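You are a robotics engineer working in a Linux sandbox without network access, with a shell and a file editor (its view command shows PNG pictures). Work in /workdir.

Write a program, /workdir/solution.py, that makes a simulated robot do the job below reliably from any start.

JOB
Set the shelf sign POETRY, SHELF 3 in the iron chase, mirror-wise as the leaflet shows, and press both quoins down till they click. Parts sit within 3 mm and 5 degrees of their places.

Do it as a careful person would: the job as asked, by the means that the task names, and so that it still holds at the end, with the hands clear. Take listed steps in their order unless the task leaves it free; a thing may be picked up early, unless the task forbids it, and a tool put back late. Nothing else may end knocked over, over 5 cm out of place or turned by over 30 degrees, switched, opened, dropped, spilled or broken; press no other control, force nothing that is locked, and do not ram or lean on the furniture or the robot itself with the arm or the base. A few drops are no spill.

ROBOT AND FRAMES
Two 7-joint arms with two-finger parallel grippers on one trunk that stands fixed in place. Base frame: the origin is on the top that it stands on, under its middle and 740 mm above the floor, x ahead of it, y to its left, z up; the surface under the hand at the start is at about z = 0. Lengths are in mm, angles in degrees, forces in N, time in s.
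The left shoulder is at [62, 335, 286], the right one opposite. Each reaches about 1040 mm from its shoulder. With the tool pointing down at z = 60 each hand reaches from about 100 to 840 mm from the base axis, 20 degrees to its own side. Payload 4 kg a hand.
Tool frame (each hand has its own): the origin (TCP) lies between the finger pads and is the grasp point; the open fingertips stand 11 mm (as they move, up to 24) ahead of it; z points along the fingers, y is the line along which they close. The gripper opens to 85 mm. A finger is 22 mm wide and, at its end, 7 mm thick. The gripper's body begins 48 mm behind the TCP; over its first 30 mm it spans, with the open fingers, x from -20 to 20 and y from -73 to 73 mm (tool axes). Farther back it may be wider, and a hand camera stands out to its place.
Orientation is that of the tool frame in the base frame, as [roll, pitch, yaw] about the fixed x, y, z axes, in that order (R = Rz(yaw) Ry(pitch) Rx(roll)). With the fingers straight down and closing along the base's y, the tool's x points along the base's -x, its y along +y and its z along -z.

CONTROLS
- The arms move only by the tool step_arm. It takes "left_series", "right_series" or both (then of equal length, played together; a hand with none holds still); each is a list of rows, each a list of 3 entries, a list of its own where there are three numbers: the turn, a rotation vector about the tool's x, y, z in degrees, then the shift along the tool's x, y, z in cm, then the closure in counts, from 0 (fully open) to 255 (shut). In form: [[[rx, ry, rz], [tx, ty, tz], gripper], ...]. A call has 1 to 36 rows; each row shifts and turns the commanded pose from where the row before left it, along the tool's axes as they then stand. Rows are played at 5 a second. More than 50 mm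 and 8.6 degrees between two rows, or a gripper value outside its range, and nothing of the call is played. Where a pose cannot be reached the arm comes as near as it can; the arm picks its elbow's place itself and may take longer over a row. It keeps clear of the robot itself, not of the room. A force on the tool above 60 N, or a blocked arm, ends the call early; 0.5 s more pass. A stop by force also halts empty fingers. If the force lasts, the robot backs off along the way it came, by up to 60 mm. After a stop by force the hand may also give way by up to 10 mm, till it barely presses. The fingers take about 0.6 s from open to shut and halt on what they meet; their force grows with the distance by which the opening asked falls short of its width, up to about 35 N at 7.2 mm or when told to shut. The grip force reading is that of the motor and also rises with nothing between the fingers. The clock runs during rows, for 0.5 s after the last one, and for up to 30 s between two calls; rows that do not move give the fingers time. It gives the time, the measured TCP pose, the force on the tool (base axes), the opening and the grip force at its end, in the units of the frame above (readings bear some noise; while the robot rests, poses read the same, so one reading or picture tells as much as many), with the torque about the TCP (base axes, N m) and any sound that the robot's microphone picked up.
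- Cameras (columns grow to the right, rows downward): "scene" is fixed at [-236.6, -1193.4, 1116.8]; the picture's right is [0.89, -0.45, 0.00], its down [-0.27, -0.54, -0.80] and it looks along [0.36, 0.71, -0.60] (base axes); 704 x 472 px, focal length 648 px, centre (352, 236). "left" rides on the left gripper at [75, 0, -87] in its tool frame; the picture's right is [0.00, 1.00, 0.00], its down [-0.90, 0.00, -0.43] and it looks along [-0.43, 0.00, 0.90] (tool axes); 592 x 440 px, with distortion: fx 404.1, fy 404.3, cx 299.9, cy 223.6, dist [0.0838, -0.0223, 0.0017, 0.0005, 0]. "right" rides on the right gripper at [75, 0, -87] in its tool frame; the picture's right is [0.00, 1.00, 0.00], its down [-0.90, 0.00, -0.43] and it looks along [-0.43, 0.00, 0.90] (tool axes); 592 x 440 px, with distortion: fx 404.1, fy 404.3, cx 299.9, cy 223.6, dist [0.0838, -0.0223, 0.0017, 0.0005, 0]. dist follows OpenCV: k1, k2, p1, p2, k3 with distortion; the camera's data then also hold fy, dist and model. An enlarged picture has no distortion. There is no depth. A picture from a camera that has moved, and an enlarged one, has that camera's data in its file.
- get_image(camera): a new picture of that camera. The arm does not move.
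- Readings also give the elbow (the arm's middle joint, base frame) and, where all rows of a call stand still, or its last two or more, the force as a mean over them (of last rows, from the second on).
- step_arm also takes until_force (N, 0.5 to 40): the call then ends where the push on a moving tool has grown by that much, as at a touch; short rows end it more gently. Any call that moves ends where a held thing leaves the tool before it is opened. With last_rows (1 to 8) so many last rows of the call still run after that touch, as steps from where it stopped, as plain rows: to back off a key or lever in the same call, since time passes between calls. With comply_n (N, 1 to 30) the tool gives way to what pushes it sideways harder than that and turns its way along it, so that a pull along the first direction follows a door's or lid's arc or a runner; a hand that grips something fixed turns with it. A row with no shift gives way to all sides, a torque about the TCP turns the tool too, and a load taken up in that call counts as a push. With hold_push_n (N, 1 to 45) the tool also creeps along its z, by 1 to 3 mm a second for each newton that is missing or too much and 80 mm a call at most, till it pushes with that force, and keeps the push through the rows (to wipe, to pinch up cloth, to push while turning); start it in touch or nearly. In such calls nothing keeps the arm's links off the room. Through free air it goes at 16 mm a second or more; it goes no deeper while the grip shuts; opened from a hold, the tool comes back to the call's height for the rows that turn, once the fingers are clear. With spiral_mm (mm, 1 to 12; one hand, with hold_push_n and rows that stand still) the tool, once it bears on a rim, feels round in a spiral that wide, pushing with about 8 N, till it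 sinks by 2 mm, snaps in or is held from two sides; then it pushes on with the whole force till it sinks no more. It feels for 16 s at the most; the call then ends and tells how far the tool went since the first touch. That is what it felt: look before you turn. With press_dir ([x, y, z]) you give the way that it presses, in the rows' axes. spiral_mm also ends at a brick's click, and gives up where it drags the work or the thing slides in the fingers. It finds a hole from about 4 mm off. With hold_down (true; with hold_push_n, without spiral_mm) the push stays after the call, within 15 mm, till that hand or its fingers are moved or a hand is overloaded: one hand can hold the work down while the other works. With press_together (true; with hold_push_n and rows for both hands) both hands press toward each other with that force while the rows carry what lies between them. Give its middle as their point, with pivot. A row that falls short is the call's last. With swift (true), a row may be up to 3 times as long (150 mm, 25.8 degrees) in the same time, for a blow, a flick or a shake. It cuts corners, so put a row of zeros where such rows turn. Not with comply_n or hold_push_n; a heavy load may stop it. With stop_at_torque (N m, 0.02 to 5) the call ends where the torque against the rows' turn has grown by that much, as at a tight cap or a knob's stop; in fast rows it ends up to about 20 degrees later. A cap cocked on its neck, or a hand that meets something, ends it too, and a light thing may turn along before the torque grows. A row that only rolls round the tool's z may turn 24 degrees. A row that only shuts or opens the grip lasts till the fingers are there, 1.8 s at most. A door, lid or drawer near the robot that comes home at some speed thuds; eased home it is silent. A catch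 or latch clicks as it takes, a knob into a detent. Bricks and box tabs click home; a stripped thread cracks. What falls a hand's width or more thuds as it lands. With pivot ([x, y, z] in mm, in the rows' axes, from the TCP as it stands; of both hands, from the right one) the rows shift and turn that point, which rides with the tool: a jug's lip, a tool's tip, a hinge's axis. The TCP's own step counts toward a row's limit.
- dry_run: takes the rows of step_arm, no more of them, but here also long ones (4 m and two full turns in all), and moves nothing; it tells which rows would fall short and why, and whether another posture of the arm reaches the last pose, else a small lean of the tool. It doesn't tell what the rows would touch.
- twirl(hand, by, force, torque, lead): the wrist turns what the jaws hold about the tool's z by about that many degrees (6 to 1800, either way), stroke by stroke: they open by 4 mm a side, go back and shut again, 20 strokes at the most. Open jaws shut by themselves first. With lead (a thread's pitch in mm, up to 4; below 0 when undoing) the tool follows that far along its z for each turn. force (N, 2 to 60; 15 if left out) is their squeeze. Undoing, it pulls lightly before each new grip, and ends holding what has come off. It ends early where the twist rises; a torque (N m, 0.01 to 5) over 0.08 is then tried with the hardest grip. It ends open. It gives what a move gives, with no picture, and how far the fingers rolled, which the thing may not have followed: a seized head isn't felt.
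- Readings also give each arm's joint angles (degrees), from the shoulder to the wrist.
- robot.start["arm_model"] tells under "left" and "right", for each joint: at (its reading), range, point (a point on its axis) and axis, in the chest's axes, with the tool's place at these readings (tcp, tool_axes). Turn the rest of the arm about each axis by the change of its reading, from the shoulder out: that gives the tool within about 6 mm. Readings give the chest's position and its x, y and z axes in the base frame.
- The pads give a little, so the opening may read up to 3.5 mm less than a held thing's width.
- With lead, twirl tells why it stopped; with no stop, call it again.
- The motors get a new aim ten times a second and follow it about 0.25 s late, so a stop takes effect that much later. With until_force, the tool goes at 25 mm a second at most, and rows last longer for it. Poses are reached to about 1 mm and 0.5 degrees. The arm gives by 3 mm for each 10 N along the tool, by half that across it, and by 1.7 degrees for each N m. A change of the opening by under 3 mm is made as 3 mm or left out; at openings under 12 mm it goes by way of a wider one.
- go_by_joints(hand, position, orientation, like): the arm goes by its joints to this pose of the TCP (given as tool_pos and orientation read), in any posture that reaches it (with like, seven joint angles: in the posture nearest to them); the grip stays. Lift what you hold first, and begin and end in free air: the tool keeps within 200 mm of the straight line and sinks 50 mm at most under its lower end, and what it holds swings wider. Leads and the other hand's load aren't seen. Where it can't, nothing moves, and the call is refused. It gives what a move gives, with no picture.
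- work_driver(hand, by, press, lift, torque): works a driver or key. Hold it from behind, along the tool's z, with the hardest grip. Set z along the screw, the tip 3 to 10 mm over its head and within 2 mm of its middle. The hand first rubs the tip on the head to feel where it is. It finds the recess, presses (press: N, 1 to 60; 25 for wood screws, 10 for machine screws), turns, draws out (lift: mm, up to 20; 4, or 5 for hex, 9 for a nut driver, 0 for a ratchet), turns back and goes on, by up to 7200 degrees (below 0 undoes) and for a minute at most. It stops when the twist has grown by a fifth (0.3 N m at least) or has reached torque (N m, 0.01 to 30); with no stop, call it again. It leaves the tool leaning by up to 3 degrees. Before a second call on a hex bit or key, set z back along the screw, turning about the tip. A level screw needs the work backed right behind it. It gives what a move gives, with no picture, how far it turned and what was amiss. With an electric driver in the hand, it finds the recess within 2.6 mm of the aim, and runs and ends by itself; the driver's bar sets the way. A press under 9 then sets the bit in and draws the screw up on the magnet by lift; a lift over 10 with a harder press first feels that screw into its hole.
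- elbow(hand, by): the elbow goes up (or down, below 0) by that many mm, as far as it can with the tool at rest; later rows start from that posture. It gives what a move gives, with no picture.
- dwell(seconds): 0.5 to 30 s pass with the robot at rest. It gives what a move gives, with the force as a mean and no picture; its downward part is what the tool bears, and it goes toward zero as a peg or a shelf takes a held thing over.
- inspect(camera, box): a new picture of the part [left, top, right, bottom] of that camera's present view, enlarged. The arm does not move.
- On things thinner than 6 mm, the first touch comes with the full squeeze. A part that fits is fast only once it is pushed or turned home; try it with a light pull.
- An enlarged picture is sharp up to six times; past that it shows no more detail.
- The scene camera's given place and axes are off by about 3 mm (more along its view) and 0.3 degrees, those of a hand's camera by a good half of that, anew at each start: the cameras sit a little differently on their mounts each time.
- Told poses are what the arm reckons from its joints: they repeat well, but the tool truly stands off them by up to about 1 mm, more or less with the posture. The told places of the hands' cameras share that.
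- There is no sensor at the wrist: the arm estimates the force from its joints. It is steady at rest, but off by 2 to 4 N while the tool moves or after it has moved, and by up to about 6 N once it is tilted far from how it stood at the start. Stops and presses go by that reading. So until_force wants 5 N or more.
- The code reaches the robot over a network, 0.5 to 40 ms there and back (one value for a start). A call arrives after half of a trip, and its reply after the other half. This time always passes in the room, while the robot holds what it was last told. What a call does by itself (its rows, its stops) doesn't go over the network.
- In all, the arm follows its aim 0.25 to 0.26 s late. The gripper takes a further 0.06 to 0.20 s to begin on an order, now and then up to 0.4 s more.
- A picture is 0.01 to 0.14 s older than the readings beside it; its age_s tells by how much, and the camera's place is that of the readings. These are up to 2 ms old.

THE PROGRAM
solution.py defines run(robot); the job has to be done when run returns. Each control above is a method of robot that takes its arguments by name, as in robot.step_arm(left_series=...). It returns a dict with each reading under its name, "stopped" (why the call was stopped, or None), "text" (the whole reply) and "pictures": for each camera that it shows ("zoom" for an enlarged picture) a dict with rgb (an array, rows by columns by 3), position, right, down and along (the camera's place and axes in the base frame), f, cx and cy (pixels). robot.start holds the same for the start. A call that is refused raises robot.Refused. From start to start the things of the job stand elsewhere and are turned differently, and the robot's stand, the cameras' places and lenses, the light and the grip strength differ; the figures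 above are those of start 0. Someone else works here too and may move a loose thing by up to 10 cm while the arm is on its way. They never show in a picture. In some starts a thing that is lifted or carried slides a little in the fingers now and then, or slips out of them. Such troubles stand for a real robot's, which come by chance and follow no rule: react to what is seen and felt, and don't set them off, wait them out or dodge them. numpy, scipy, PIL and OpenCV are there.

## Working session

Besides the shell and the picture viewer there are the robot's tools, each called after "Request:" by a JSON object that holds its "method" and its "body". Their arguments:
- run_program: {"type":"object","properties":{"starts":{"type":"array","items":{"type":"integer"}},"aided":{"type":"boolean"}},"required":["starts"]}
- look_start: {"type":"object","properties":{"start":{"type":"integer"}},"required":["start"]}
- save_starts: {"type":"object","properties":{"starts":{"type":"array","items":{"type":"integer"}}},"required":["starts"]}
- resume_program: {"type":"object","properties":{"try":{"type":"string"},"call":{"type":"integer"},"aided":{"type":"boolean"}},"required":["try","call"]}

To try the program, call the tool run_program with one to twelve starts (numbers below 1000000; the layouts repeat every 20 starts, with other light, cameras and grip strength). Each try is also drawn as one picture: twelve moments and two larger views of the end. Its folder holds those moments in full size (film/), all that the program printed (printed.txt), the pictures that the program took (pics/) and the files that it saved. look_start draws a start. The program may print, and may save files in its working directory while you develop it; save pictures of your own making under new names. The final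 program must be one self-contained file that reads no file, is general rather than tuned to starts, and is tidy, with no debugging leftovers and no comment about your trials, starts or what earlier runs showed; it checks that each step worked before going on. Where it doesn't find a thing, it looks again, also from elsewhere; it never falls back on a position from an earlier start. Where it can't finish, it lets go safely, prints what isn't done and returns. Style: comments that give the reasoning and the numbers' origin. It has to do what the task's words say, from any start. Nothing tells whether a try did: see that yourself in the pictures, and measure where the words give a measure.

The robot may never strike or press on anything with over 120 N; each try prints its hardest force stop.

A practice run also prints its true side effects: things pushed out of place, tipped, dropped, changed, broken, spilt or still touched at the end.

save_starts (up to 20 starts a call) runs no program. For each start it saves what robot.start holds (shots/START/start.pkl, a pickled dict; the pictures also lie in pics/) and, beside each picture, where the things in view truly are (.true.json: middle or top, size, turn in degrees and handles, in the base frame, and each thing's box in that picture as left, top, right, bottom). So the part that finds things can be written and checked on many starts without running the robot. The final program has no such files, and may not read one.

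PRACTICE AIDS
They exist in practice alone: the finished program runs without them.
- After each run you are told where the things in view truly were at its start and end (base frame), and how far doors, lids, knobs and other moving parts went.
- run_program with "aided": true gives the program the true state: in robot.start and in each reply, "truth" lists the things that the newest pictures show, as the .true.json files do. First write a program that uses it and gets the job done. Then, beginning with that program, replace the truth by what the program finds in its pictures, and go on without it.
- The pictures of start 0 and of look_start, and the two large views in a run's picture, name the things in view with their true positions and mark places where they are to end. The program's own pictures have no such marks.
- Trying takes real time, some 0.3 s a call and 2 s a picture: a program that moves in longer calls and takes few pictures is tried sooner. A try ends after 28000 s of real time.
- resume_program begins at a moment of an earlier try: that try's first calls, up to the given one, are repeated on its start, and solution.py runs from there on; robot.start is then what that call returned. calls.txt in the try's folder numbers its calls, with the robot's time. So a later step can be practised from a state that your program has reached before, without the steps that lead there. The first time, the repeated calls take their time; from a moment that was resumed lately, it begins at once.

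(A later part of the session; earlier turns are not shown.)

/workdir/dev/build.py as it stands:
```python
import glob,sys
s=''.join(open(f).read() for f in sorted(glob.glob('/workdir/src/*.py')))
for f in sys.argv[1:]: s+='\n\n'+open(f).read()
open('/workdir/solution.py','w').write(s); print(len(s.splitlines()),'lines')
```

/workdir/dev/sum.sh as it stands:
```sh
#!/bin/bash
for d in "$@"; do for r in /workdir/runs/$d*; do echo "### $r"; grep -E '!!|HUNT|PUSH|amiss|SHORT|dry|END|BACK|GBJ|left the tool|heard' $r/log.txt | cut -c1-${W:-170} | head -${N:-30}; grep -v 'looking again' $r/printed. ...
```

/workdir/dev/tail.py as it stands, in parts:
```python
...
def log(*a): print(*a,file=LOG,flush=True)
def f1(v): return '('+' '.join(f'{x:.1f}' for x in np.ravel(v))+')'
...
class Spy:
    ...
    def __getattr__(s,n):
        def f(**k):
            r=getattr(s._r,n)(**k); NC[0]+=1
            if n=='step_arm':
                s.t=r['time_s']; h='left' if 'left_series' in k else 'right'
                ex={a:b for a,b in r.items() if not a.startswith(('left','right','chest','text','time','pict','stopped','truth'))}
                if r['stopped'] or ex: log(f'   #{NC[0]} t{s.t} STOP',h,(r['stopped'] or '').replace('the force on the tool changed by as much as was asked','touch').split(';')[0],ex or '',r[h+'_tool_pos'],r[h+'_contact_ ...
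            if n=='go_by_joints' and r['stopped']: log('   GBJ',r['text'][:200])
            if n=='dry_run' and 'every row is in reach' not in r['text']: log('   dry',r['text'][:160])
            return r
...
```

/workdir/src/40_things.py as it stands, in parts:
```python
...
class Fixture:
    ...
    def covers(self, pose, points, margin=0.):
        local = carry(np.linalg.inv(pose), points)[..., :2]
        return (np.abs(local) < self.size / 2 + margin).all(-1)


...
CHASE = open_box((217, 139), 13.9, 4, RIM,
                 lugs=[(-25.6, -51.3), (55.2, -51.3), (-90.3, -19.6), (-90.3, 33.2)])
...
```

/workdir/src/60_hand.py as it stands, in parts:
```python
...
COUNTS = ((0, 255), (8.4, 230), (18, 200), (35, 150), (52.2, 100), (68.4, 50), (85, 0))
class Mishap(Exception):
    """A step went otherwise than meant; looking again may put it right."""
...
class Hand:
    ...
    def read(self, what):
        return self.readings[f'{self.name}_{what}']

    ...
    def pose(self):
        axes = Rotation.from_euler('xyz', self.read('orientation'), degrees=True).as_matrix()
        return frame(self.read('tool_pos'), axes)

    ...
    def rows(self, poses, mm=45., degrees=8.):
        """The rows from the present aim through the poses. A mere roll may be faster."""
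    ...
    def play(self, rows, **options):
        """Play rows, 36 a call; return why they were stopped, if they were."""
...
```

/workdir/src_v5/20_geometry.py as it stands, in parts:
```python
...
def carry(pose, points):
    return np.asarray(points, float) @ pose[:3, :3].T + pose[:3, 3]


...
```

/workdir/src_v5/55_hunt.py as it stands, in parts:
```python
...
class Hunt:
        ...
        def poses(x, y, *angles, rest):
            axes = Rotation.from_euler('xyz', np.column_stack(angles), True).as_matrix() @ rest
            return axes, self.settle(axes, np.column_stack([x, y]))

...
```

```bash
cd /workdir && N=14 dev/sum.sh 027; for r in runs/027_*; do echo $r; grep 'forme' $r/log.txt | tail -1 | cut -c1-520; done
```

```text
### /workdir/runs/027_start30
 PUSH #247 long reglet (0.1 16.8)
   #590 t753.5 STOP left  {'heard': 'snap'} [312.4, -161.5, 49.5] [-3.4, 7.3, 21.4] 0.0
   #598 t765.5 STOP left  {'heard': 'snap'} [374.6, -63.5, 49.2] [-4.3, 8.9, 30.7] 0.0
== END call 602 t 768.1 real 617 locked 2
### /workdir/runs/027_start40
 PUSH #225 long reglet (0.3 15.8)
   #532 t674.4 STOP left  {'heard': 'snap'} [368.5, 217.6, 47.8] [-3.7, 1.4, 19.2] 0.0
   #540 t686.1 STOP left  {'heard': 'snap'} [316.9, 116.2, 47.8] [-2.4, 4.7, 32.7] 0.0
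== END call 544 t 688.6 real 561 locked 2
### /workdir/runs/027_start41
 PUSH #225 long reglet (-0.3 16.0)
   #571 t685.5 STOP left  {'heard': 'snap'} [380.8, 54.5, 49.5] [-4.5, 2.9, 20.6] 0.0
   #579 t696.5 STOP left  {'heard': 'snap'} [336.2, -52.6, 49.4] [-6.0, 11.2, 31.9] 0.0
== END call 583 t 699.1 real 599 locked 2
### /workdir/runs/027_start42
 PUSH #225 long reglet (0.3 16.8)
   #537 t660.7 STOP left  {'heard': 'snap'} [390.8, 173.0, 49.0] [-2.4, 2.8, 17.9] 0.0
   #543 t667.6 STOP left stopped in row 1 (left hand): touch {'heard': 'snap'} [325.8, 76.1, 49.7] [0.4, 1.0, 2.1] 0.0
== END call 547 t 670.1 real 558 locked 2
### /workdir/runs/027_start44
 PUSH #226 long reglet (0.3 15.6)
   dry left hand would fall short: row 16, 17, 18 (row 16: the arm would meet the robot's body; short by 0.0 mm and 4.0 degrees; another posture of the arm reaches the
   #532 t651.6 STOP right  {'heard': 'snap'} [372.9, 73.3, 48.2] [-9.0, -6.9, 31.0] 0.0
   #540 t663.0 STOP right  {'heard': 'snap'} [318.4, -29.2, 48.3] [-10.2, -4.6, 32.2] 0.0
== END call 544 t 665.6 real 567 locked 2
### /workdir/runs/027_start46
 PUSH #225 long reglet (0.5 16.1)
   dry right hand would fall short: row 21, 22 (row 21: the arm would meet the robot's body; short by 3.0 mm and 31.0 degrees; another posture of the arm reaches the l
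   dry left hand would fall short: row 3, 4, 5, 6, 7 (row 3: the arm would meet the robot's body; short by 2.0 mm and 6.0 degrees; another posture of the arm reaches t
   dry left hand would fall short: row 3, 4, 5, 6, 7 (row 3: the arm would meet the robot's body; short by 3.0 mm and 6.0 degrees; another posture of the arm reaches t
   dry left hand would fall short: row 3, 4, 5, 6, 7, 8, 9 (row 3: the arm would meet the robot's body; short by 2.0 mm and 8.0 degrees; another posture of the arm rea
   #618 t762.5 STOP left  {'heard': 'snap'} [299.5, 104.5, 49.0] [-2.1, 0.1, 18.0] 0.0
   #625 t772.3 STOP left  {'heard': 'snap'} [250.2, 1.3, 48.9] [-2.3, 4.0, 19.2] 0.0
== END call 629 t 774.7 real 641 locked 2
### /workdir/runs/027_start47
 PUSH #61 quad (7.1 2.7)
 PUSH #225 quad (0.2 2.6)
 PUSH #256 long reglet (0.2 16.2)
   dry right hand would fall short: row 5 (row 5: the arm would meet the robot's body; short by 3.0 mm and 4.0 degrees; another posture of the arm reaches the last pos
   dry right hand would fall short: row 5, 6, 7 (row 5: the arm would meet the robot's body; short by 3.0 mm and 4.0 degrees; another posture of the arm reaches the la
   dry right hand would fall short: row 5, 6, 7 (row 5: the arm would meet the robot's body; short by 3.0 mm and 4.0 degrees; another posture of the arm reaches the la
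   dry right hand would fall short: row 5, 6, 7 (row 5: the arm would meet the robot's body; short by 3.0 mm and 4.0 degrees; another posture of the arm reaches the la
   dry right hand would fall short: row 5, 6, 7 (row 5: the arm would meet the robot's body; short by 3.0 mm and 4.0 degrees; another posture of the arm reaches the la
   dry right hand would fall short: row 6, 7 (row 6: the arm would meet the robot's body; short by 2.0 mm and 4.0 degrees; another posture of the arm reaches the last 
   dry right hand would fall short: row 6, 7 (row 6: the arm would meet the robot's body; short by 2.0 mm and 4.0 degrees; another posture of the arm reaches the last 
   dry right hand would fall short: row 6, 7, 8, 9 (row 6: the arm would meet the robot's body; short by 2.0 mm and 4.0 degrees; another posture of the arm reaches the
   dry right hand would fall short: row 6, 7, 8, 9 (row 6: the arm would meet the robot's body; short by 2.0 mm and 4.0 degrees; another posture of the arm reaches the
   dry right hand would fall short: row 6, 7, 8, 9 (row 6: the arm would meet the robot's body; short by 2.0 mm and 4.0 degrees; another posture of the arm reaches the
   dry right hand would fall short: row 5 (row 5: the arm would meet the robot's body; short by 3.0 mm and 4.0 degrees; another posture of the arm reaches the last pos
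### /workdir/runs/027_start52
 PUSH #236 long reglet (0.6 16.5)
   #257 t284.5 STOP right stopped in row 10 (right hand): the held thing left the tool  [398.2, -267.7, 89.2] [1.1, -0.1, 0.7] 0.0
  !! bring_on #257 v52 Mishap the right hand stopped: stopped in row 10 (right hand): the held thing left the tool; the commanded pose is now the measured one
 BACK #257
 HUNT #258 v53-57 S (396.6 -266.0 0.0) -> (396.4 -279.4 17.5)h128.2 0.72(0.0 0.0)0.2
   #604 t655.8 STOP left  {'heard': 'snap'} [370.6, 65.8, 49.0] [-3.2, 3.6, 20.6] 0.0
   #611 t664.7 STOP left  {'heard': 'snap'} [316.7, -35.6, 48.9] [-1.9, 5.0, 20.1] 0.0
== END call 615 t 667.3 real 581 locked 2
runs/027_start30
   forme qu(1.0 0.1 -0.4).90 P(0.3 -0.1 0.1).77 O(0.6 0.1 0.3).75 E(1.0 0.2 1.2).71 T(0.9 0.1 0.2).72 R(1.1 0.1 0.6).72 Y(1.3 0.2 -0.6).79 qu(1.0 0.3 0.5).91 lo(0.8 0.3 -0.1).90 S(0.3 -0.0 -0.0).79 H(0.5 0.0 -0.8).75 E(0.3 0.1 -0.2).76 L(0.3 0.1 -0.4).74 F(0.4 -0.0 -1.2).78 wo(0.6 0.3 -0.3).90 3(0.5 0.0 0.1).80 lo(-0.7 -0.4 0.0).90 sh(0.4 -0.1 0.0).89 bl(0.3 0.3 -0.1).90 re(0.2 -0.2 -0.6).91
runs/027_start40
   forme qu(-0.0 0.6 0.5).92 P(-0.4 0.3 0.4).78 O(0.2 0.4 1.4).74 E(0.2 0.4 0.8).71 T(0.2 0.3 0.6).72 R(0.6 0.3 0.8).74 Y(1.0 0.3 -0.8).80 qu(1.3 0.2 0.4).92 lo(-0.3 0.5 0.1).88 S(-0.4 0.9 0.2).72 H(-0.6 0.4 0.3).69 E(0.1 0.7 0.6).70 L(-0.2 0.7 -0.1).76 F(0.1 0.5 -0.4).78 wo(0.3 0.3 0.1).90 3(0.3 0.5 0.5).82 lo(-0.6 0.0 0.1).87 sh(0.8 -0.1 -0.2).87 bl(0.1 0.3 0.4).90 re(0.1 -0.3 0.4).91
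runs/027_start41
   forme qu(1.0 0.1 -0.1).92 P(0.3 0.2 -0.1).80 O(0.5 0.1 -0.9).76 E(0.9 0.4 1.8).71 T(1.3 0.2 2.3).75 R(1.3 0.3 2.1).72 Y(1.3 0.3 0.0).79 qu(0.9 0.3 -0.0).92 lo(-0.2 0.3 -0.1).88 S(0.3 0.2 -0.7).77 H(0.5 0.1 -0.1).75 E(0.4 0.2 -0.5).76 L(0.2 0.1 -0.8).77 F(0.3 0.1 -0.4).77 wo(0.2 0.2 -0.2).90 3(0.4 0.2 0.5).83 lo(-0.2 -0.5 -0.0).89 sh(1.0 -0.0 -0.1).89 bl(0.1 0.4 -0.1).91 re(0.3 -0.7 0.0).92
runs/027_start42
   forme qu(0.7 -0.3 -0.3).93 P(0.2 -0.2 -0.3).83 O(0.4 -0.2 0.0).79 E(0.8 -0.1 0.5).75 T(0.9 -0.2 0.3).76 R(1.1 -0.0 1.2).76 Y(1.4 -0.2 -0.4).82 qu(1.4 -0.1 0.5).93 lo(0.9 -0.2 0.1).91 S(0.0 -0.2 -0.3).78 H(0.3 -0.1 -0.3).74 E(0.2 -0.1 -0.5).76 L(0.4 -0.2 0.3).76 F(0.5 -0.1 1.1).80 wo(0.3 0.1 -0.6).90 3(0.6 -0.1 0.0).85 lo(0.3 -0.6 -0.1).91 sh(0.6 -0.1 -0.6).91 bl(0.6 0.2 -0.4).91 re(0.1 0.0 -0.1).93
runs/027_start44
   forme qu(-0.3 0.4 -0.4).91 P(-0.4 0.5 0.0).81 O(-0.2 0.4 0.7).78 E(-0.2 0.4 -0.4).79 T(0.4 0.4 1.0).79 R(0.6 0.6 0.3).76 Y(0.9 0.4 0.3).81 qu(0.7 0.4 0.6).92 lo(-0.9 0.8 0.1).89 S(-0.6 0.8 -0.2).81 H(-0.4 0.6 -0.2).77 E(-0.3 0.7 0.2).77 L(-0.3 0.7 0.8).79 F(-0.2 0.5 0.4).79 wo(-0.4 0.6 0.0).90 3(-0.1 0.6 0.2).81 lo(-0.1 -0.1 0.0).86 sh(0.3 0.1 -0.2).86 bl(-0.2 0.5 -0.1).90 re(-0.4 0.8 0.1).93
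runs/027_start46
   forme qu(0.4 0.5 0.1).90 P(-0.3 0.6 0.4).79 O(-0.0 0.5 0.8).74 E(0.1 0.6 -0.1).74 T(0.6 0.4 1.1).75 R(0.5 0.3 0.3).74 Y(1.1 0.2 0.3).81 qu(0.7 0.3 0.3).91 lo(0.5 1.1 0.1).87 S(-0.0 0.8 -0.1).76 H(0.1 0.8 0.4).71 E(-0.2 0.8 0.3).73 L(-0.2 0.6 -0.2).77 F(-0.0 0.4 -0.6).76 wo(0.2 0.3 -0.3).89 3(0.3 0.3 0.2).81 lo(-0.5 -0.7 -0.0).85 sh(0.7 -0.1 0.1).86 bl(0.3 0.1 0.2).90 re(0.0 0.7 0.2).90
runs/027_start47
   forme qu(0.2 -0.1 -0.3).91 P(-0.0 -0.0 -0.3).80 O(0.3 -0.1 1.3).78 E(0.3 0.0 0.3).76 T(0.9 -0.0 -0.6).78 R(0.9 -0.1 -0.5).74 Y(0.8 -0.0 0.2).77 qu(0.7 -0.0 0.4).93 lo(-0.1 0.1 -0.1).90 S(-0.4 -0.0 -0.2).78 H(-0.5 -0.2 -0.2).69 E(0.0 -0.1 -0.8).71 L(-0.1 -0.0 -0.2).76 F(-0.2 -0.1 -0.5).79 wo(0.0 -0.1 0.2).91 3(-0.1 -0.1 0.3).83 lo(0.2 -0.6 0.1).91 sh(0.2 -0.7 -0.1).89 bl(-0.2 -0.0 -0.7).90 re(-0.1 -0.9 -0.0).92
runs/027_start52
   forme qu(0.6 -0.1 -1.0).90 P(0.4 -0.1 1.9).76 O(0.4 -0.1 2.8).76 E(0.5 -0.0 1.3).74 T(0.6 -0.1 0.8).73 R(0.9 0.0 2.4).71 Y(1.4 -0.1 0.6).80 qu(0.7 0.1 0.0).91 lo(1.0 -0.0 -0.1).86 S(0.1 -0.1 0.0).78 H(0.1 -0.1 0.2).72 E(0.1 -0.1 -0.9).72 L(-0.1 0.1 -0.7).75 F(-0.0 -0.1 -0.8).78 wo(0.5 0.0 -0.0).90 3(0.3 0.0 0.3).81 lo(0.4 -0.8 -0.0).88 sh(0.9 -0.5 0.3).87 bl(0.1 0.1 -1.0).90 re(0.1 -0.1 -0.5).91
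```

```bash
cd /workdir && ls view | head -50; ls runs | head -30; sed -n 1,22p runs/027_start47/log.txt | cut -c1-220; grep -B6 -A6 'PUSH #225' runs/027_start47/log.txt | cut -c1-220
```

```text
A.png
B.png
a.png
b.png
leaf.png
scenes0.png
scenes12.png
scenes18.png
scenes6.png
002_start1
003_start12
004_start12
005_start12
006_start12
007_start12
008_start12
009_start12
010_start100
010_start101
010_start102
010_start103
010_start104
010_start105
010_start106
010_start107
010_start108
010_start109
010_start110
010_start111
011_start0
012_start0
013_start12
013_start13
013_start14
013_start15
013_start16
013_start17
013_start18
013_start19
== 0 quad call 0 t 0.0 real 0
 REVIEW #0
   #1 t0.9 STOP right  {'head pan, tilt': [15.5, 68.8]} [346.8, -54.4, 309.7] [-0.7, 0.8, 1.6] 85.3
   #3 t6.5 STOP left  {'head pan, tilt': [15.5, 68.8]} [482.9, 397.8, 280.4] [-0.1, 0.0, 0.2] 85.3
   #14 t28.2 STOP right  {'head pan, tilt': [15.5, 68.8]} [360.2, -489.8, 410.3] [0.5, -0.4, 3.0] 85.3
 survey v8 chase (325.5 83.3 0.0)h-91.2 trays 2 22 N(340,328) A(408,442) quad(402,-296) P(365,-378) quad(356,399) long (429,108) 3(448,-375) E(298,541) F(243,426) long (482,84) Y(514,-177) L(513,397) E(199,483) word (205
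   #25 t54.8 STOP right  {'head pan, tilt': [15.5, 68.8]} [326.2, 53.8, 171.3] [0.0, -0.6, 2.2] 85.3
   chase v9 0.79(0.1 -1.1)0.3 0.73(0.1 -1.0)0.4
   forme 
   #29 t58.0 STOP right  {'head pan, tilt': [15.5, 68.8]} [405.1, -326.7, 64.5] [-0.9, -0.3, 4.1] 85.3
   #32 t60.1 STOP right  {'head pan, tilt': [15.5, 68.8]} [389.7, -323.9, 219.6] [-1.5, 0.7, 1.9] 85.3
 exam v11 quad (403.0 -296.4 14.5)h-115.6 -> ['quad(415.2 -222.4 14.5)h-134.8'] gone []
   #34 t61.8 STOP right  {'head pan, tilt': [15.5, 68.8]} [392.4, -325.0, 310.0] [-0.6, -0.3, 0.3] 85.3
   #38 t74.0 STOP left  {'head pan, tilt': [15.5, 68.8]} [372.9, 372.1, 63.5] [-1.1, 0.0, -0.8] 85.3
 exam v12 quad (356.2 399.8 14.5)h-151.1 -> ['quad(355.8 397.9 14.5)h-148.4*'] gone []
   #40 t75.1 STOP left  {'head pan, tilt': [15.5, 68.8]} [372.6, 372.2, 66.8] [-0.6, -0.3, -0.9] 85.3
   #41 t77.1 STOP left  {'head pan, tilt': [15.5, 68.8]} [389.5, 374.9, 310.1] [-1.0, -0.1, -0.3] 85.3
   #44 t92.6 STOP left  {'head pan, tilt': [15.5, 68.8]} [349.3, 393.9, 84.9] [-0.8, 0.2, -0.9] 49.3
   #46 t93.5 STOP left  {'head pan, tilt': [15.5, 68.8]} [349.4, 393.2, 66.0] [-0.3, -0.2, 0.0] 49.3
   #47 t95.0 STOP left  {'head pan, tilt': [15.5, 68.8]} [350.0, 393.1, 40.9] [-0.7, -0.8, 0.4] 49.3
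   #48 t96.1 STOP left  {'head pan, tilt': [15.5, 68.8]} [350.1, 393.2, 41.0] [-0.4, 0.2, 0.8] 33.8
   #49 t97.0 STOP left  {'head pan, tilt': [15.5, 68.8]} [349.8, 393.4, 86.1] [-0.9, -0.6, 0.0] 33.8
   seat qu(1.4 -0.3 0.1).82 DOUBT
== 8 long reglet call 222 t 314.2 real 261
 REVIEW #222
   #224 t316.0 STOP right  {'head pan, tilt': [15.5, 68.8]} [326.3, 50.5, 170.1] [-1.1, -0.9, 0.6] 85.3
   chase v46 0.80(-0.6 -0.6)0.0
   forme qu(0.3 -2.4 1.7).88 P(0.0 -0.1 1.1).76 O(0.2 -0.1 2.5).75 E(0.3 -0.2 1.7).72 T(0.3 0.0 0.5).73 R(0.6 -0.0 -0.6).72 Y(0.7 -0.3 -1.1).76 qu(0.2 0.1 -0.0).89
 PUSH #225 quad (0.2 2.6)
   #227 t320.1 STOP right  {'head pan, tilt': [15.5, 68.8]} [328.5, -7.1, 85.1] [-0.9, -0.2, 1.6] 0.0
   #228 t320.9 STOP right  {'head pan, tilt': [15.5, 68.8]} [328.6, -7.7, 68.0] [0.0, -0.6, 2.0] 0.0
   #229 t322.5 STOP right  {'head pan, tilt': [15.5, 68.8]} [328.9, -7.5, 39.8] [-1.1, 0.4, 2.3] 0.0
   #230 t323.6 STOP right  {'head pan, tilt': [15.5, 68.8]} [335.4, -6.8, 40.6] [-5.0, -0.9, 3.2] 0.0
   #231 t324.3 STOP right  {'head pan, tilt': [15.5, 68.8]} [331.5, -7.2, 40.2] [-0.5, 0.6, 1.4] 0.0
   #232 t325.1 STOP right  {'head pan, tilt': [15.5, 68.8]} [331.6, -6.5, 81.3] [-1.4, -1.7, 2.8] 0.0
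```

```bash
cd /workdir && sed -i "s/'stopped','truth'))}/'stopped','truth','head'))}/" dev/tail.py && grep -v "STOP [a-z]*  {'head" runs/027_start47/log.txt | sed -n 6,24p | cut -c1-220; grep -v "STOP [a-z]*  {'head" runs/027_start47/log.txt | grep -E '^==' | cut -c1-60 | tr '\n' ';'; grep -c dry runs/027_start47/log.txt; python3 dev/vv.py 027_start47 14 15 16
```

```text
 exam v11 quad (403.0 -296.4 14.5)h-115.6 -> ['quad(415.2 -222.4 14.5)h-134.8'] gone []
 exam v12 quad (356.2 399.8 14.5)h-151.1 -> ['quad(355.8 397.9 14.5)h-148.4*'] gone []
 pick #49 v13 left (349.7 394.0 40.7)(31.4 0.0) -> (362.9 0.0 39.9)(269.1 0.0) slot op 33.8 w34.0 fit 0.85(-0.2 -0.3)0.2
   hold quad v14 0.77 sag 0.5
   chase v14 0.81(0.7 -0.8)0.2
   put (-0.3 -0.1 1.7) F [-4.1, 5.3, 0.5] op 33.8
   chase v15 0.81(0.0 -0.2)0.1
   seat qu(-3.8 -1.4 -5.9).71 DOUBT
== 1 P call 58 t 108.5 real 108
 REVIEW #58
   chase v16 0.81(-0.2 0.9)0.1
   forme qu(-3.9 -1.8 -11.1).87
 PUSH #61 quad (7.1 2.7)
   chase v17 0.79(0.3 -1.1)0.0
   seat qu(-0.2 -2.1 0.1).89 
 exam v18 P (365.2 -378.5 11.5)h-98.8 -> ['P(364.6 -379.9 11.5)h-99.5*'] gone []
 pick #83 v19 right (364.8 -378.0 35.0)(80.4 0.0) -> (363.6 10.8 40.2)(89.0 0.0) slot op 33.8 w34.0 fit 0.72(-0.1 -0.2)0.1
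   hold P v20 0.66 sag 0.2
   chase v20 0.79(-0.6 1.6)0.4
== 0 quad call 0 t 0.0 real 0;== 1 P call 58 t 108.5 real 108;== 2 O call 92 t 144.5 real 135;== 3 E call 113 t 167.5 real 154;== 4 T call 136 t 203.9 real 179;== 5 R call 159 t 241.0 real 204;== 6 Y call 180 t 264.2 real 221;== 7 quad call 202 t 294.6 real 246;== 8 long reglet call 222 t 314.2 real 261;== 9 S call 253 t 342.3 real 282;== 10 H call 287 t 391.2 real 321;== 11 E call 347 t 475.9 real 378;== 12 L call 371 t 517.0 real 406;== 13 F call 391 t 540.9 real 428;== 14 word space call 412 t 567.3 real 449;== 15 3 call 434 t 596.0 real 471;== 16 long reglet call 455 t 617.4 real 491;== 17 short reglet call 478 t 642.5 real 514;== 18 blue quoin call 499 t 665.6 real 534;== 19 red quoin call 549 t 734.5 real 579;== 20 press call 617 t 827.5 real 645;== END call 638 t 851.7 real 675 locked 2;15
```

View /workdir/view/leaf.png

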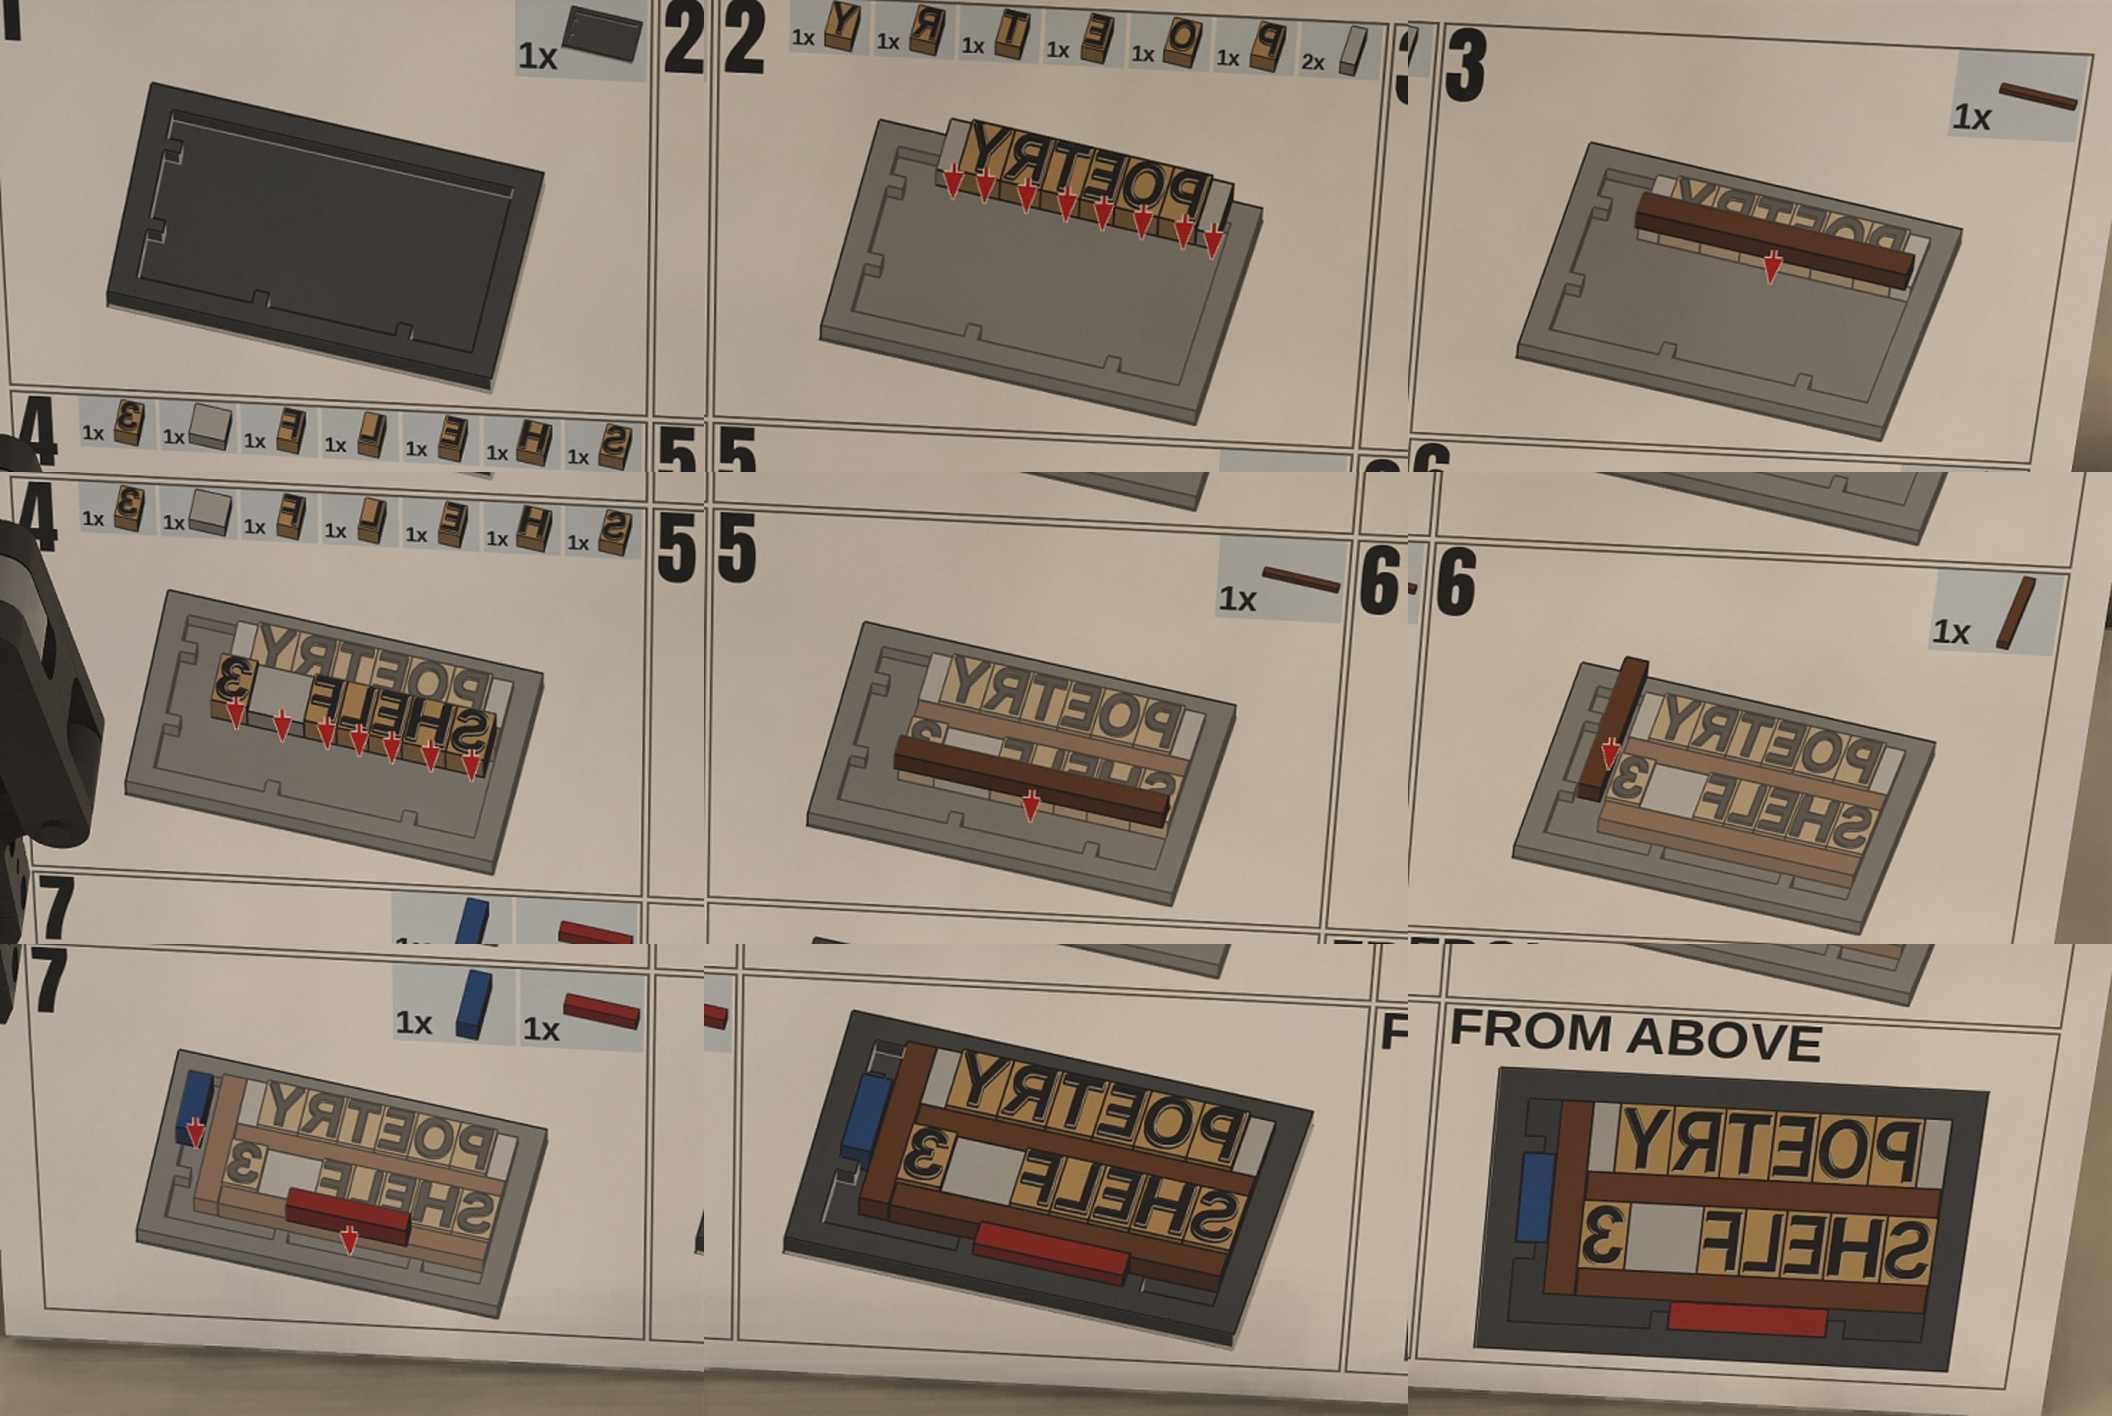

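View /workdir/view/a.png

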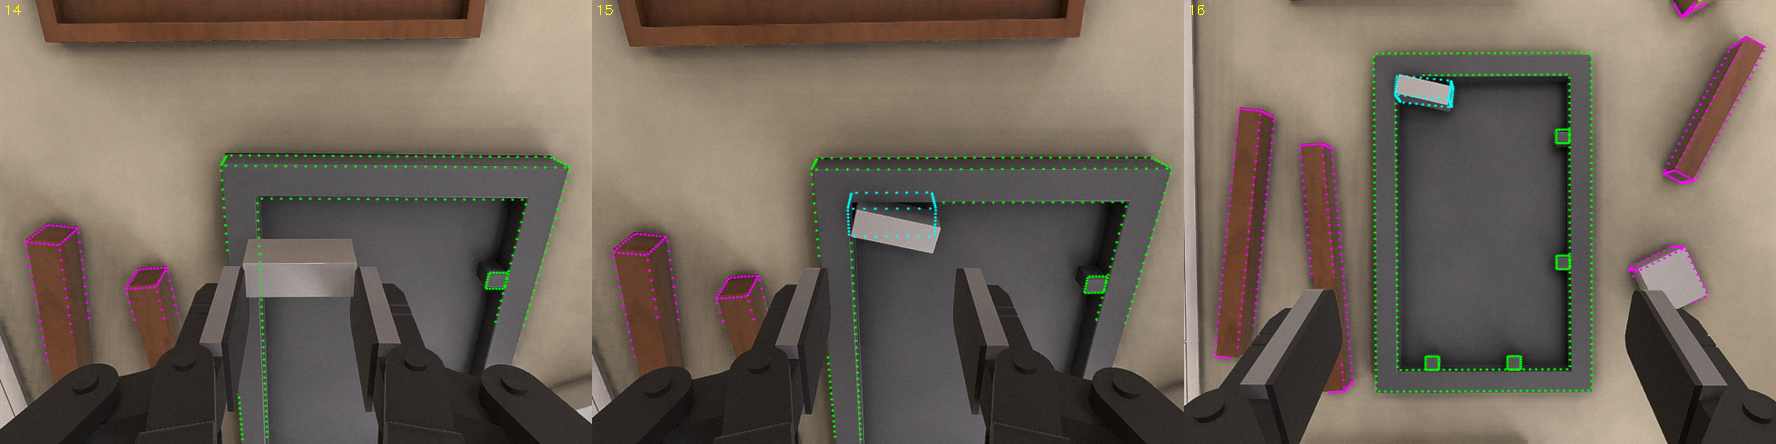

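```bash
cd /workdir; grep -h -B3 'left the tool' runs/0{11,12,13,14,15,16,17,18,19,2?}_*/log.txt 2>/dev/null | grep -E 'pick|STOP.*left the tool' | cut -c1-175 | tail -40; cat dev/exp_drop.py
```

```text
 pick v10 right (353.2 -340.5 34.7)(-23.5 0.0) -> (403.2 47.2 39.9)(89.9 0.0) slot op 34.1 w34.0 err (-0.3 0.2 -0.1) fit 0.69(0.6 0.6)1.2
   #32 t54.6 STOP right stopped in row 1 (right hand): the held thing left the tool; the commanded pose is now the measured one  [356.4, -336.6, 79.8] [-1.6, -1.1, -0.6] 0.0
 pick v33 left (284.5 361.1 36.0)(-11.4 -12.0) -> (404.6 110.7 41.7)(90.0 -12.0) slot op 34.1 w34.0 err (-0.1 0.0 0.3) fit 0.75(-0.0 -0.3)0.2
   #130 t187.1 STOP left stopped in row 8 (left hand): the held thing left the tool; the commanded pose is now the measured one  [347.0, 299.4, 83.1] [-0.6, 0.7, -0.2] 7.5
 pick #109 v27 left (284.4 360.8 37.5)(-11.7 -12.0) -> (404.2 112.2 42.7)(89.9 -12.0) slot op 34.1 w34.0 fit 0.75(-0.1 -0.1)0.3
   #111 t162.3 STOP left stopped in row 13 (left hand): the held thing left the tool  [375.5, 250.5, 85.6] [-0.5, 0.8, -0.3] 0.0
 pick #138 v34 left (341.4 264.4 37.1)(242.4 15.0) -> (255.8 151.6 38.3)(195.5 15.0) spot op 34.1 w34.0 fit 0.62(-0.6 0.5)0.6
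   #140 t216.1 STOP left stopped in row 6 (left hand): the held thing left the tool  [256.0, 151.5, 83.4] [-0.6, 0.0, -1.4] 0.0
 pick #255 v60 right (473.0 -233.7 44.0)(-48.3 0.0) -> (404.4 171.9 43.2)(89.8 0.0) slot op 34.1 w34.0 fit 0.80(0.3 0.3)0.1
   #257 t374.1 STOP right stopped in row 11 (right hand): the held thing left the tool  [479.7, -3.7, 87.8] [-2.4, -0.7, -0.8] 0.0
 pick #437 v101 right (593.2 -141.8 37.5)(104.1 12.0) -> (356.9 43.1 47.7)(89.9 12.0) slot op 34.1 w34.0 fit 0.76(-0.1 -0.6)0.5
   #439 t668.5 STOP right stopped in row 3 (right hand): the held thing left the tool  [507.0, -173.6, 82.5] [-0.8, 0.1, 0.5] 0.0
 pick #488 v112 right (429.4 -331.8 38.0)(240.6 0.0) -> (356.3 47.9 45.7)(90.0 0.0) slot op 34.1 w34.0 fit 0.77(-0.0 0.4)0.3
   #490 t757.2 STOP right stopped in row 7 (right hand): the held thing left the tool  [443.3, -273.3, 84.5] [-2.5, -0.7, 0.4] 0.0
 pick #539 v123 right (431.3 -330.1 38.0)(0.5 0.0) -> (356.4 47.4 45.7)(89.9 0.0) slot op 34.1 w34.0 fit 0.75(-0.1 0.7)0.1
   #541 t844.8 STOP right stopped in row 11 (right hand): the held thing left the tool  [443.3, -148.7, 86.1] [-0.2, -0.4, -1.0] 0.0
 pick #256 v52 right (390.9 -333.0 44.0)(262.5 0.0) -> (355.8 -101.6 45.7)(90.0 0.0) slot op 34.1 w34.0 fit 0.79(0.1 1.0)0.1
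   #257 t284.5 STOP right stopped in row 10 (right hand): the held thing left the tool  [398.2, -267.7, 89.2] [1.1, -0.1, 0.7] 0.0

def run(robot):
    job=Job(robot); sc=job.scene; pl=job.planner
    rng=np.random.default_rng(int(robot.start['time_s']*10)); cases=[]
    C=sc.chase
    spots={'chase':[carry(C,(x,y,0)) for x,y in [(70,30),(-75,-25),(-15,22),(40,-45),(-60,62),(105,-10)]],
           'tray':[carry(t,(x,y,0)) for t in sc.trays for x,y in [(-60,-72),(50,0),(118,20),(20,74)]]}
    parts=[p for p in sc.loose if p.kind.name not in('A','N','something')]; rng.shuffle(parts)
    parts.sort(key=lambda p:p.kind.material=='brown')
    nb=0
    for part in parts[-11:]:
        try:
            if part not in sc.loose: continue
            k=part.kind; pl0=part.place
            job.examine(part); part=next((p for p in sc.loose if p.kind is k and p.examined),None)
            if part is None: continue
            if k.material=='brown': nb+=1; tg=[spots['tray'][1],spots['tray'][4],carry(C,(0,0,0))][nb%3]
            else:
                key='chase' if spots['chase'] and rng.random()<.7 else 'tray'
                tg=spots[key].pop(0) if key=='chase' else spots[key][rng.integers(8)]
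            tg=tg+rng.uniform(-6,6,3)*(X+Y)
            obs=sc.obstacles(but=part); mv=None
            for m,tilt in itertools.islice(pl.picks(part,pl.shifting_grips(part),obs,3),30):
                yaw=yaw_and_tilt(m.pick)[0]
                for d in (0,40,-40,90,-90):
                    m.put=pointing(tg+(m.pick[2,3]+12)*Z,yaw+d,tilt)
                    if m.hand.strain(m.put)<20 and pl.is_playable(m,m.put,obs): mv=m; break
                if mv: break
            if not mv: continue
            hold=job.pick_up(mv); h=mv.hand
            h.go([shifted(h.aim,(HOVER+12)*Z)]); a=rng.uniform(0,360); run_up=spin(Z,a)@X*rng.uniform(5,30)
            job.travel(h,shifted(mv.put,HOVER*Z-run_up*1.5),[(hold,k.size)])
            h.set_opening(mv.width+20,now=False); h.move([shifted(h.aim,run_up*3)],mm=np.linalg.norm(run_up)+.1)
            drop=(shifted(mv.put,HOVER*Z)@hold)
            h=job.look_down_on(drop[:3,3]*(X+Y),300); h.view(); first=NV[0]
            tr=h.robot._r.get_image(camera=h.name).get('truth')
            tr=tr['things'] if isinstance(tr,dict) else tr
            kn=lambda n: n.split()[1].upper() if n.startswith('letter') else {'narrow quad':'quad','word space block':'word space','figure three block':'3'}.get(n,n)
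            t=min((t for t in tr if kn(t['name'])==k.name),key=lambda t:np.linalg.norm(np.subtract(t['centre'],drop[:3,3])[:2]))
            pt=np.array(t['centre'],float)+rng.uniform(-6,6,3)
            b0=yaw_and_tilt(h.aim)[0]
            for b in (0,90,180,270):
                h=job.look_down_on(pt,max(175,1.7*k.size.max()),bearing=b0+b)
                if h: h.view()
            log('CASE',k.name,first,NV[0],t)
            cases.append(dict(kind=k.name,views=list(range(first,NV[0]+1)),truth=t,drop=drop)); pickle.dump(cases,open('cases.pkl','wb'))
            if k.material!='brown': sc.loose.append(Part(LUMP,frame(t['centre'])))
        except (Mishap,ValueError) as e:
            log('skip',e); job.recover()
```

```bash
cd /workdir && cat > dev/exp_slip.py <<'EOF'

# ---- injected drops over the chase
RNG=[]; _go=Hand.go; P_DROP=float(open('/workdir/dev/pdrop.txt').read())
def _g(self,poses,*a,**k):
    job=JOB[0]; m=job.held
    if m and poses is m.way_on and m.slot and not self.robot.start['time_s']>0:
        if not RNG: RNG.append(np.random.default_rng(int(np.abs(self.robot.start['pictures']['scene']['rgb'][::50,::50].sum()))))
        r=RNG[0]; over=[i for i,p in enumerate(poses) if CHASE.covers(job.scene.chase,(p@m.hold)[:3,3],12)]
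        if r.random()<P_DROP and over:
            i=r.choice(over); rows=self.rows(poses[:min(len(poses),i+2)]); n=len(self.rows(poses[:i+1]))
            c=int(np.interp(m.width+14,*zip(*COUNTS)))
            for row in rows[max(0,n-1):]: row[2]=c
            self.play(rows); self.aim=self.pose
            log(' DROP',f'#{NC[0]}',m.part.kind.name,f1(carry(np.linalg.inv(job.scene.chase),(self.pose@m.hold)[:3,3])))
            raise Mishap('injected')
    return _go(self,poses,*a,**k)
Hand.go=_g
EOF
echo 0.2 > dev/pdrop.txt; sed -i "s/'!!|HUNT/'DROP|!!|HUNT/; s/|dry|END|BACK|GBJ|left the tool|heard/|END|GBJ/" dev/sum.sh; python3 - <<'EOF'
s=open('/workdir/dev/sum.sh').read().replace("$r/log.txt |","$r/log.txt | grep -v injected |"); open('/workdir/dev/sum.sh','w').write(s)
t=open('/workdir/dev/tail.py').read()
# keep the program's prints out of the run reply
t+='''
def print(*a,file=None,**k):
    import builtins
    if file is None and 'looking again' in str(a[0]): return
    builtins.print(*a,file=file,**k)
'''
open('/workdir/dev/tail.py','w').write(t)
EOF
python3 dev/build.py dev/tail.py dev/exp_slip.py
```

```text
2189 lines
```

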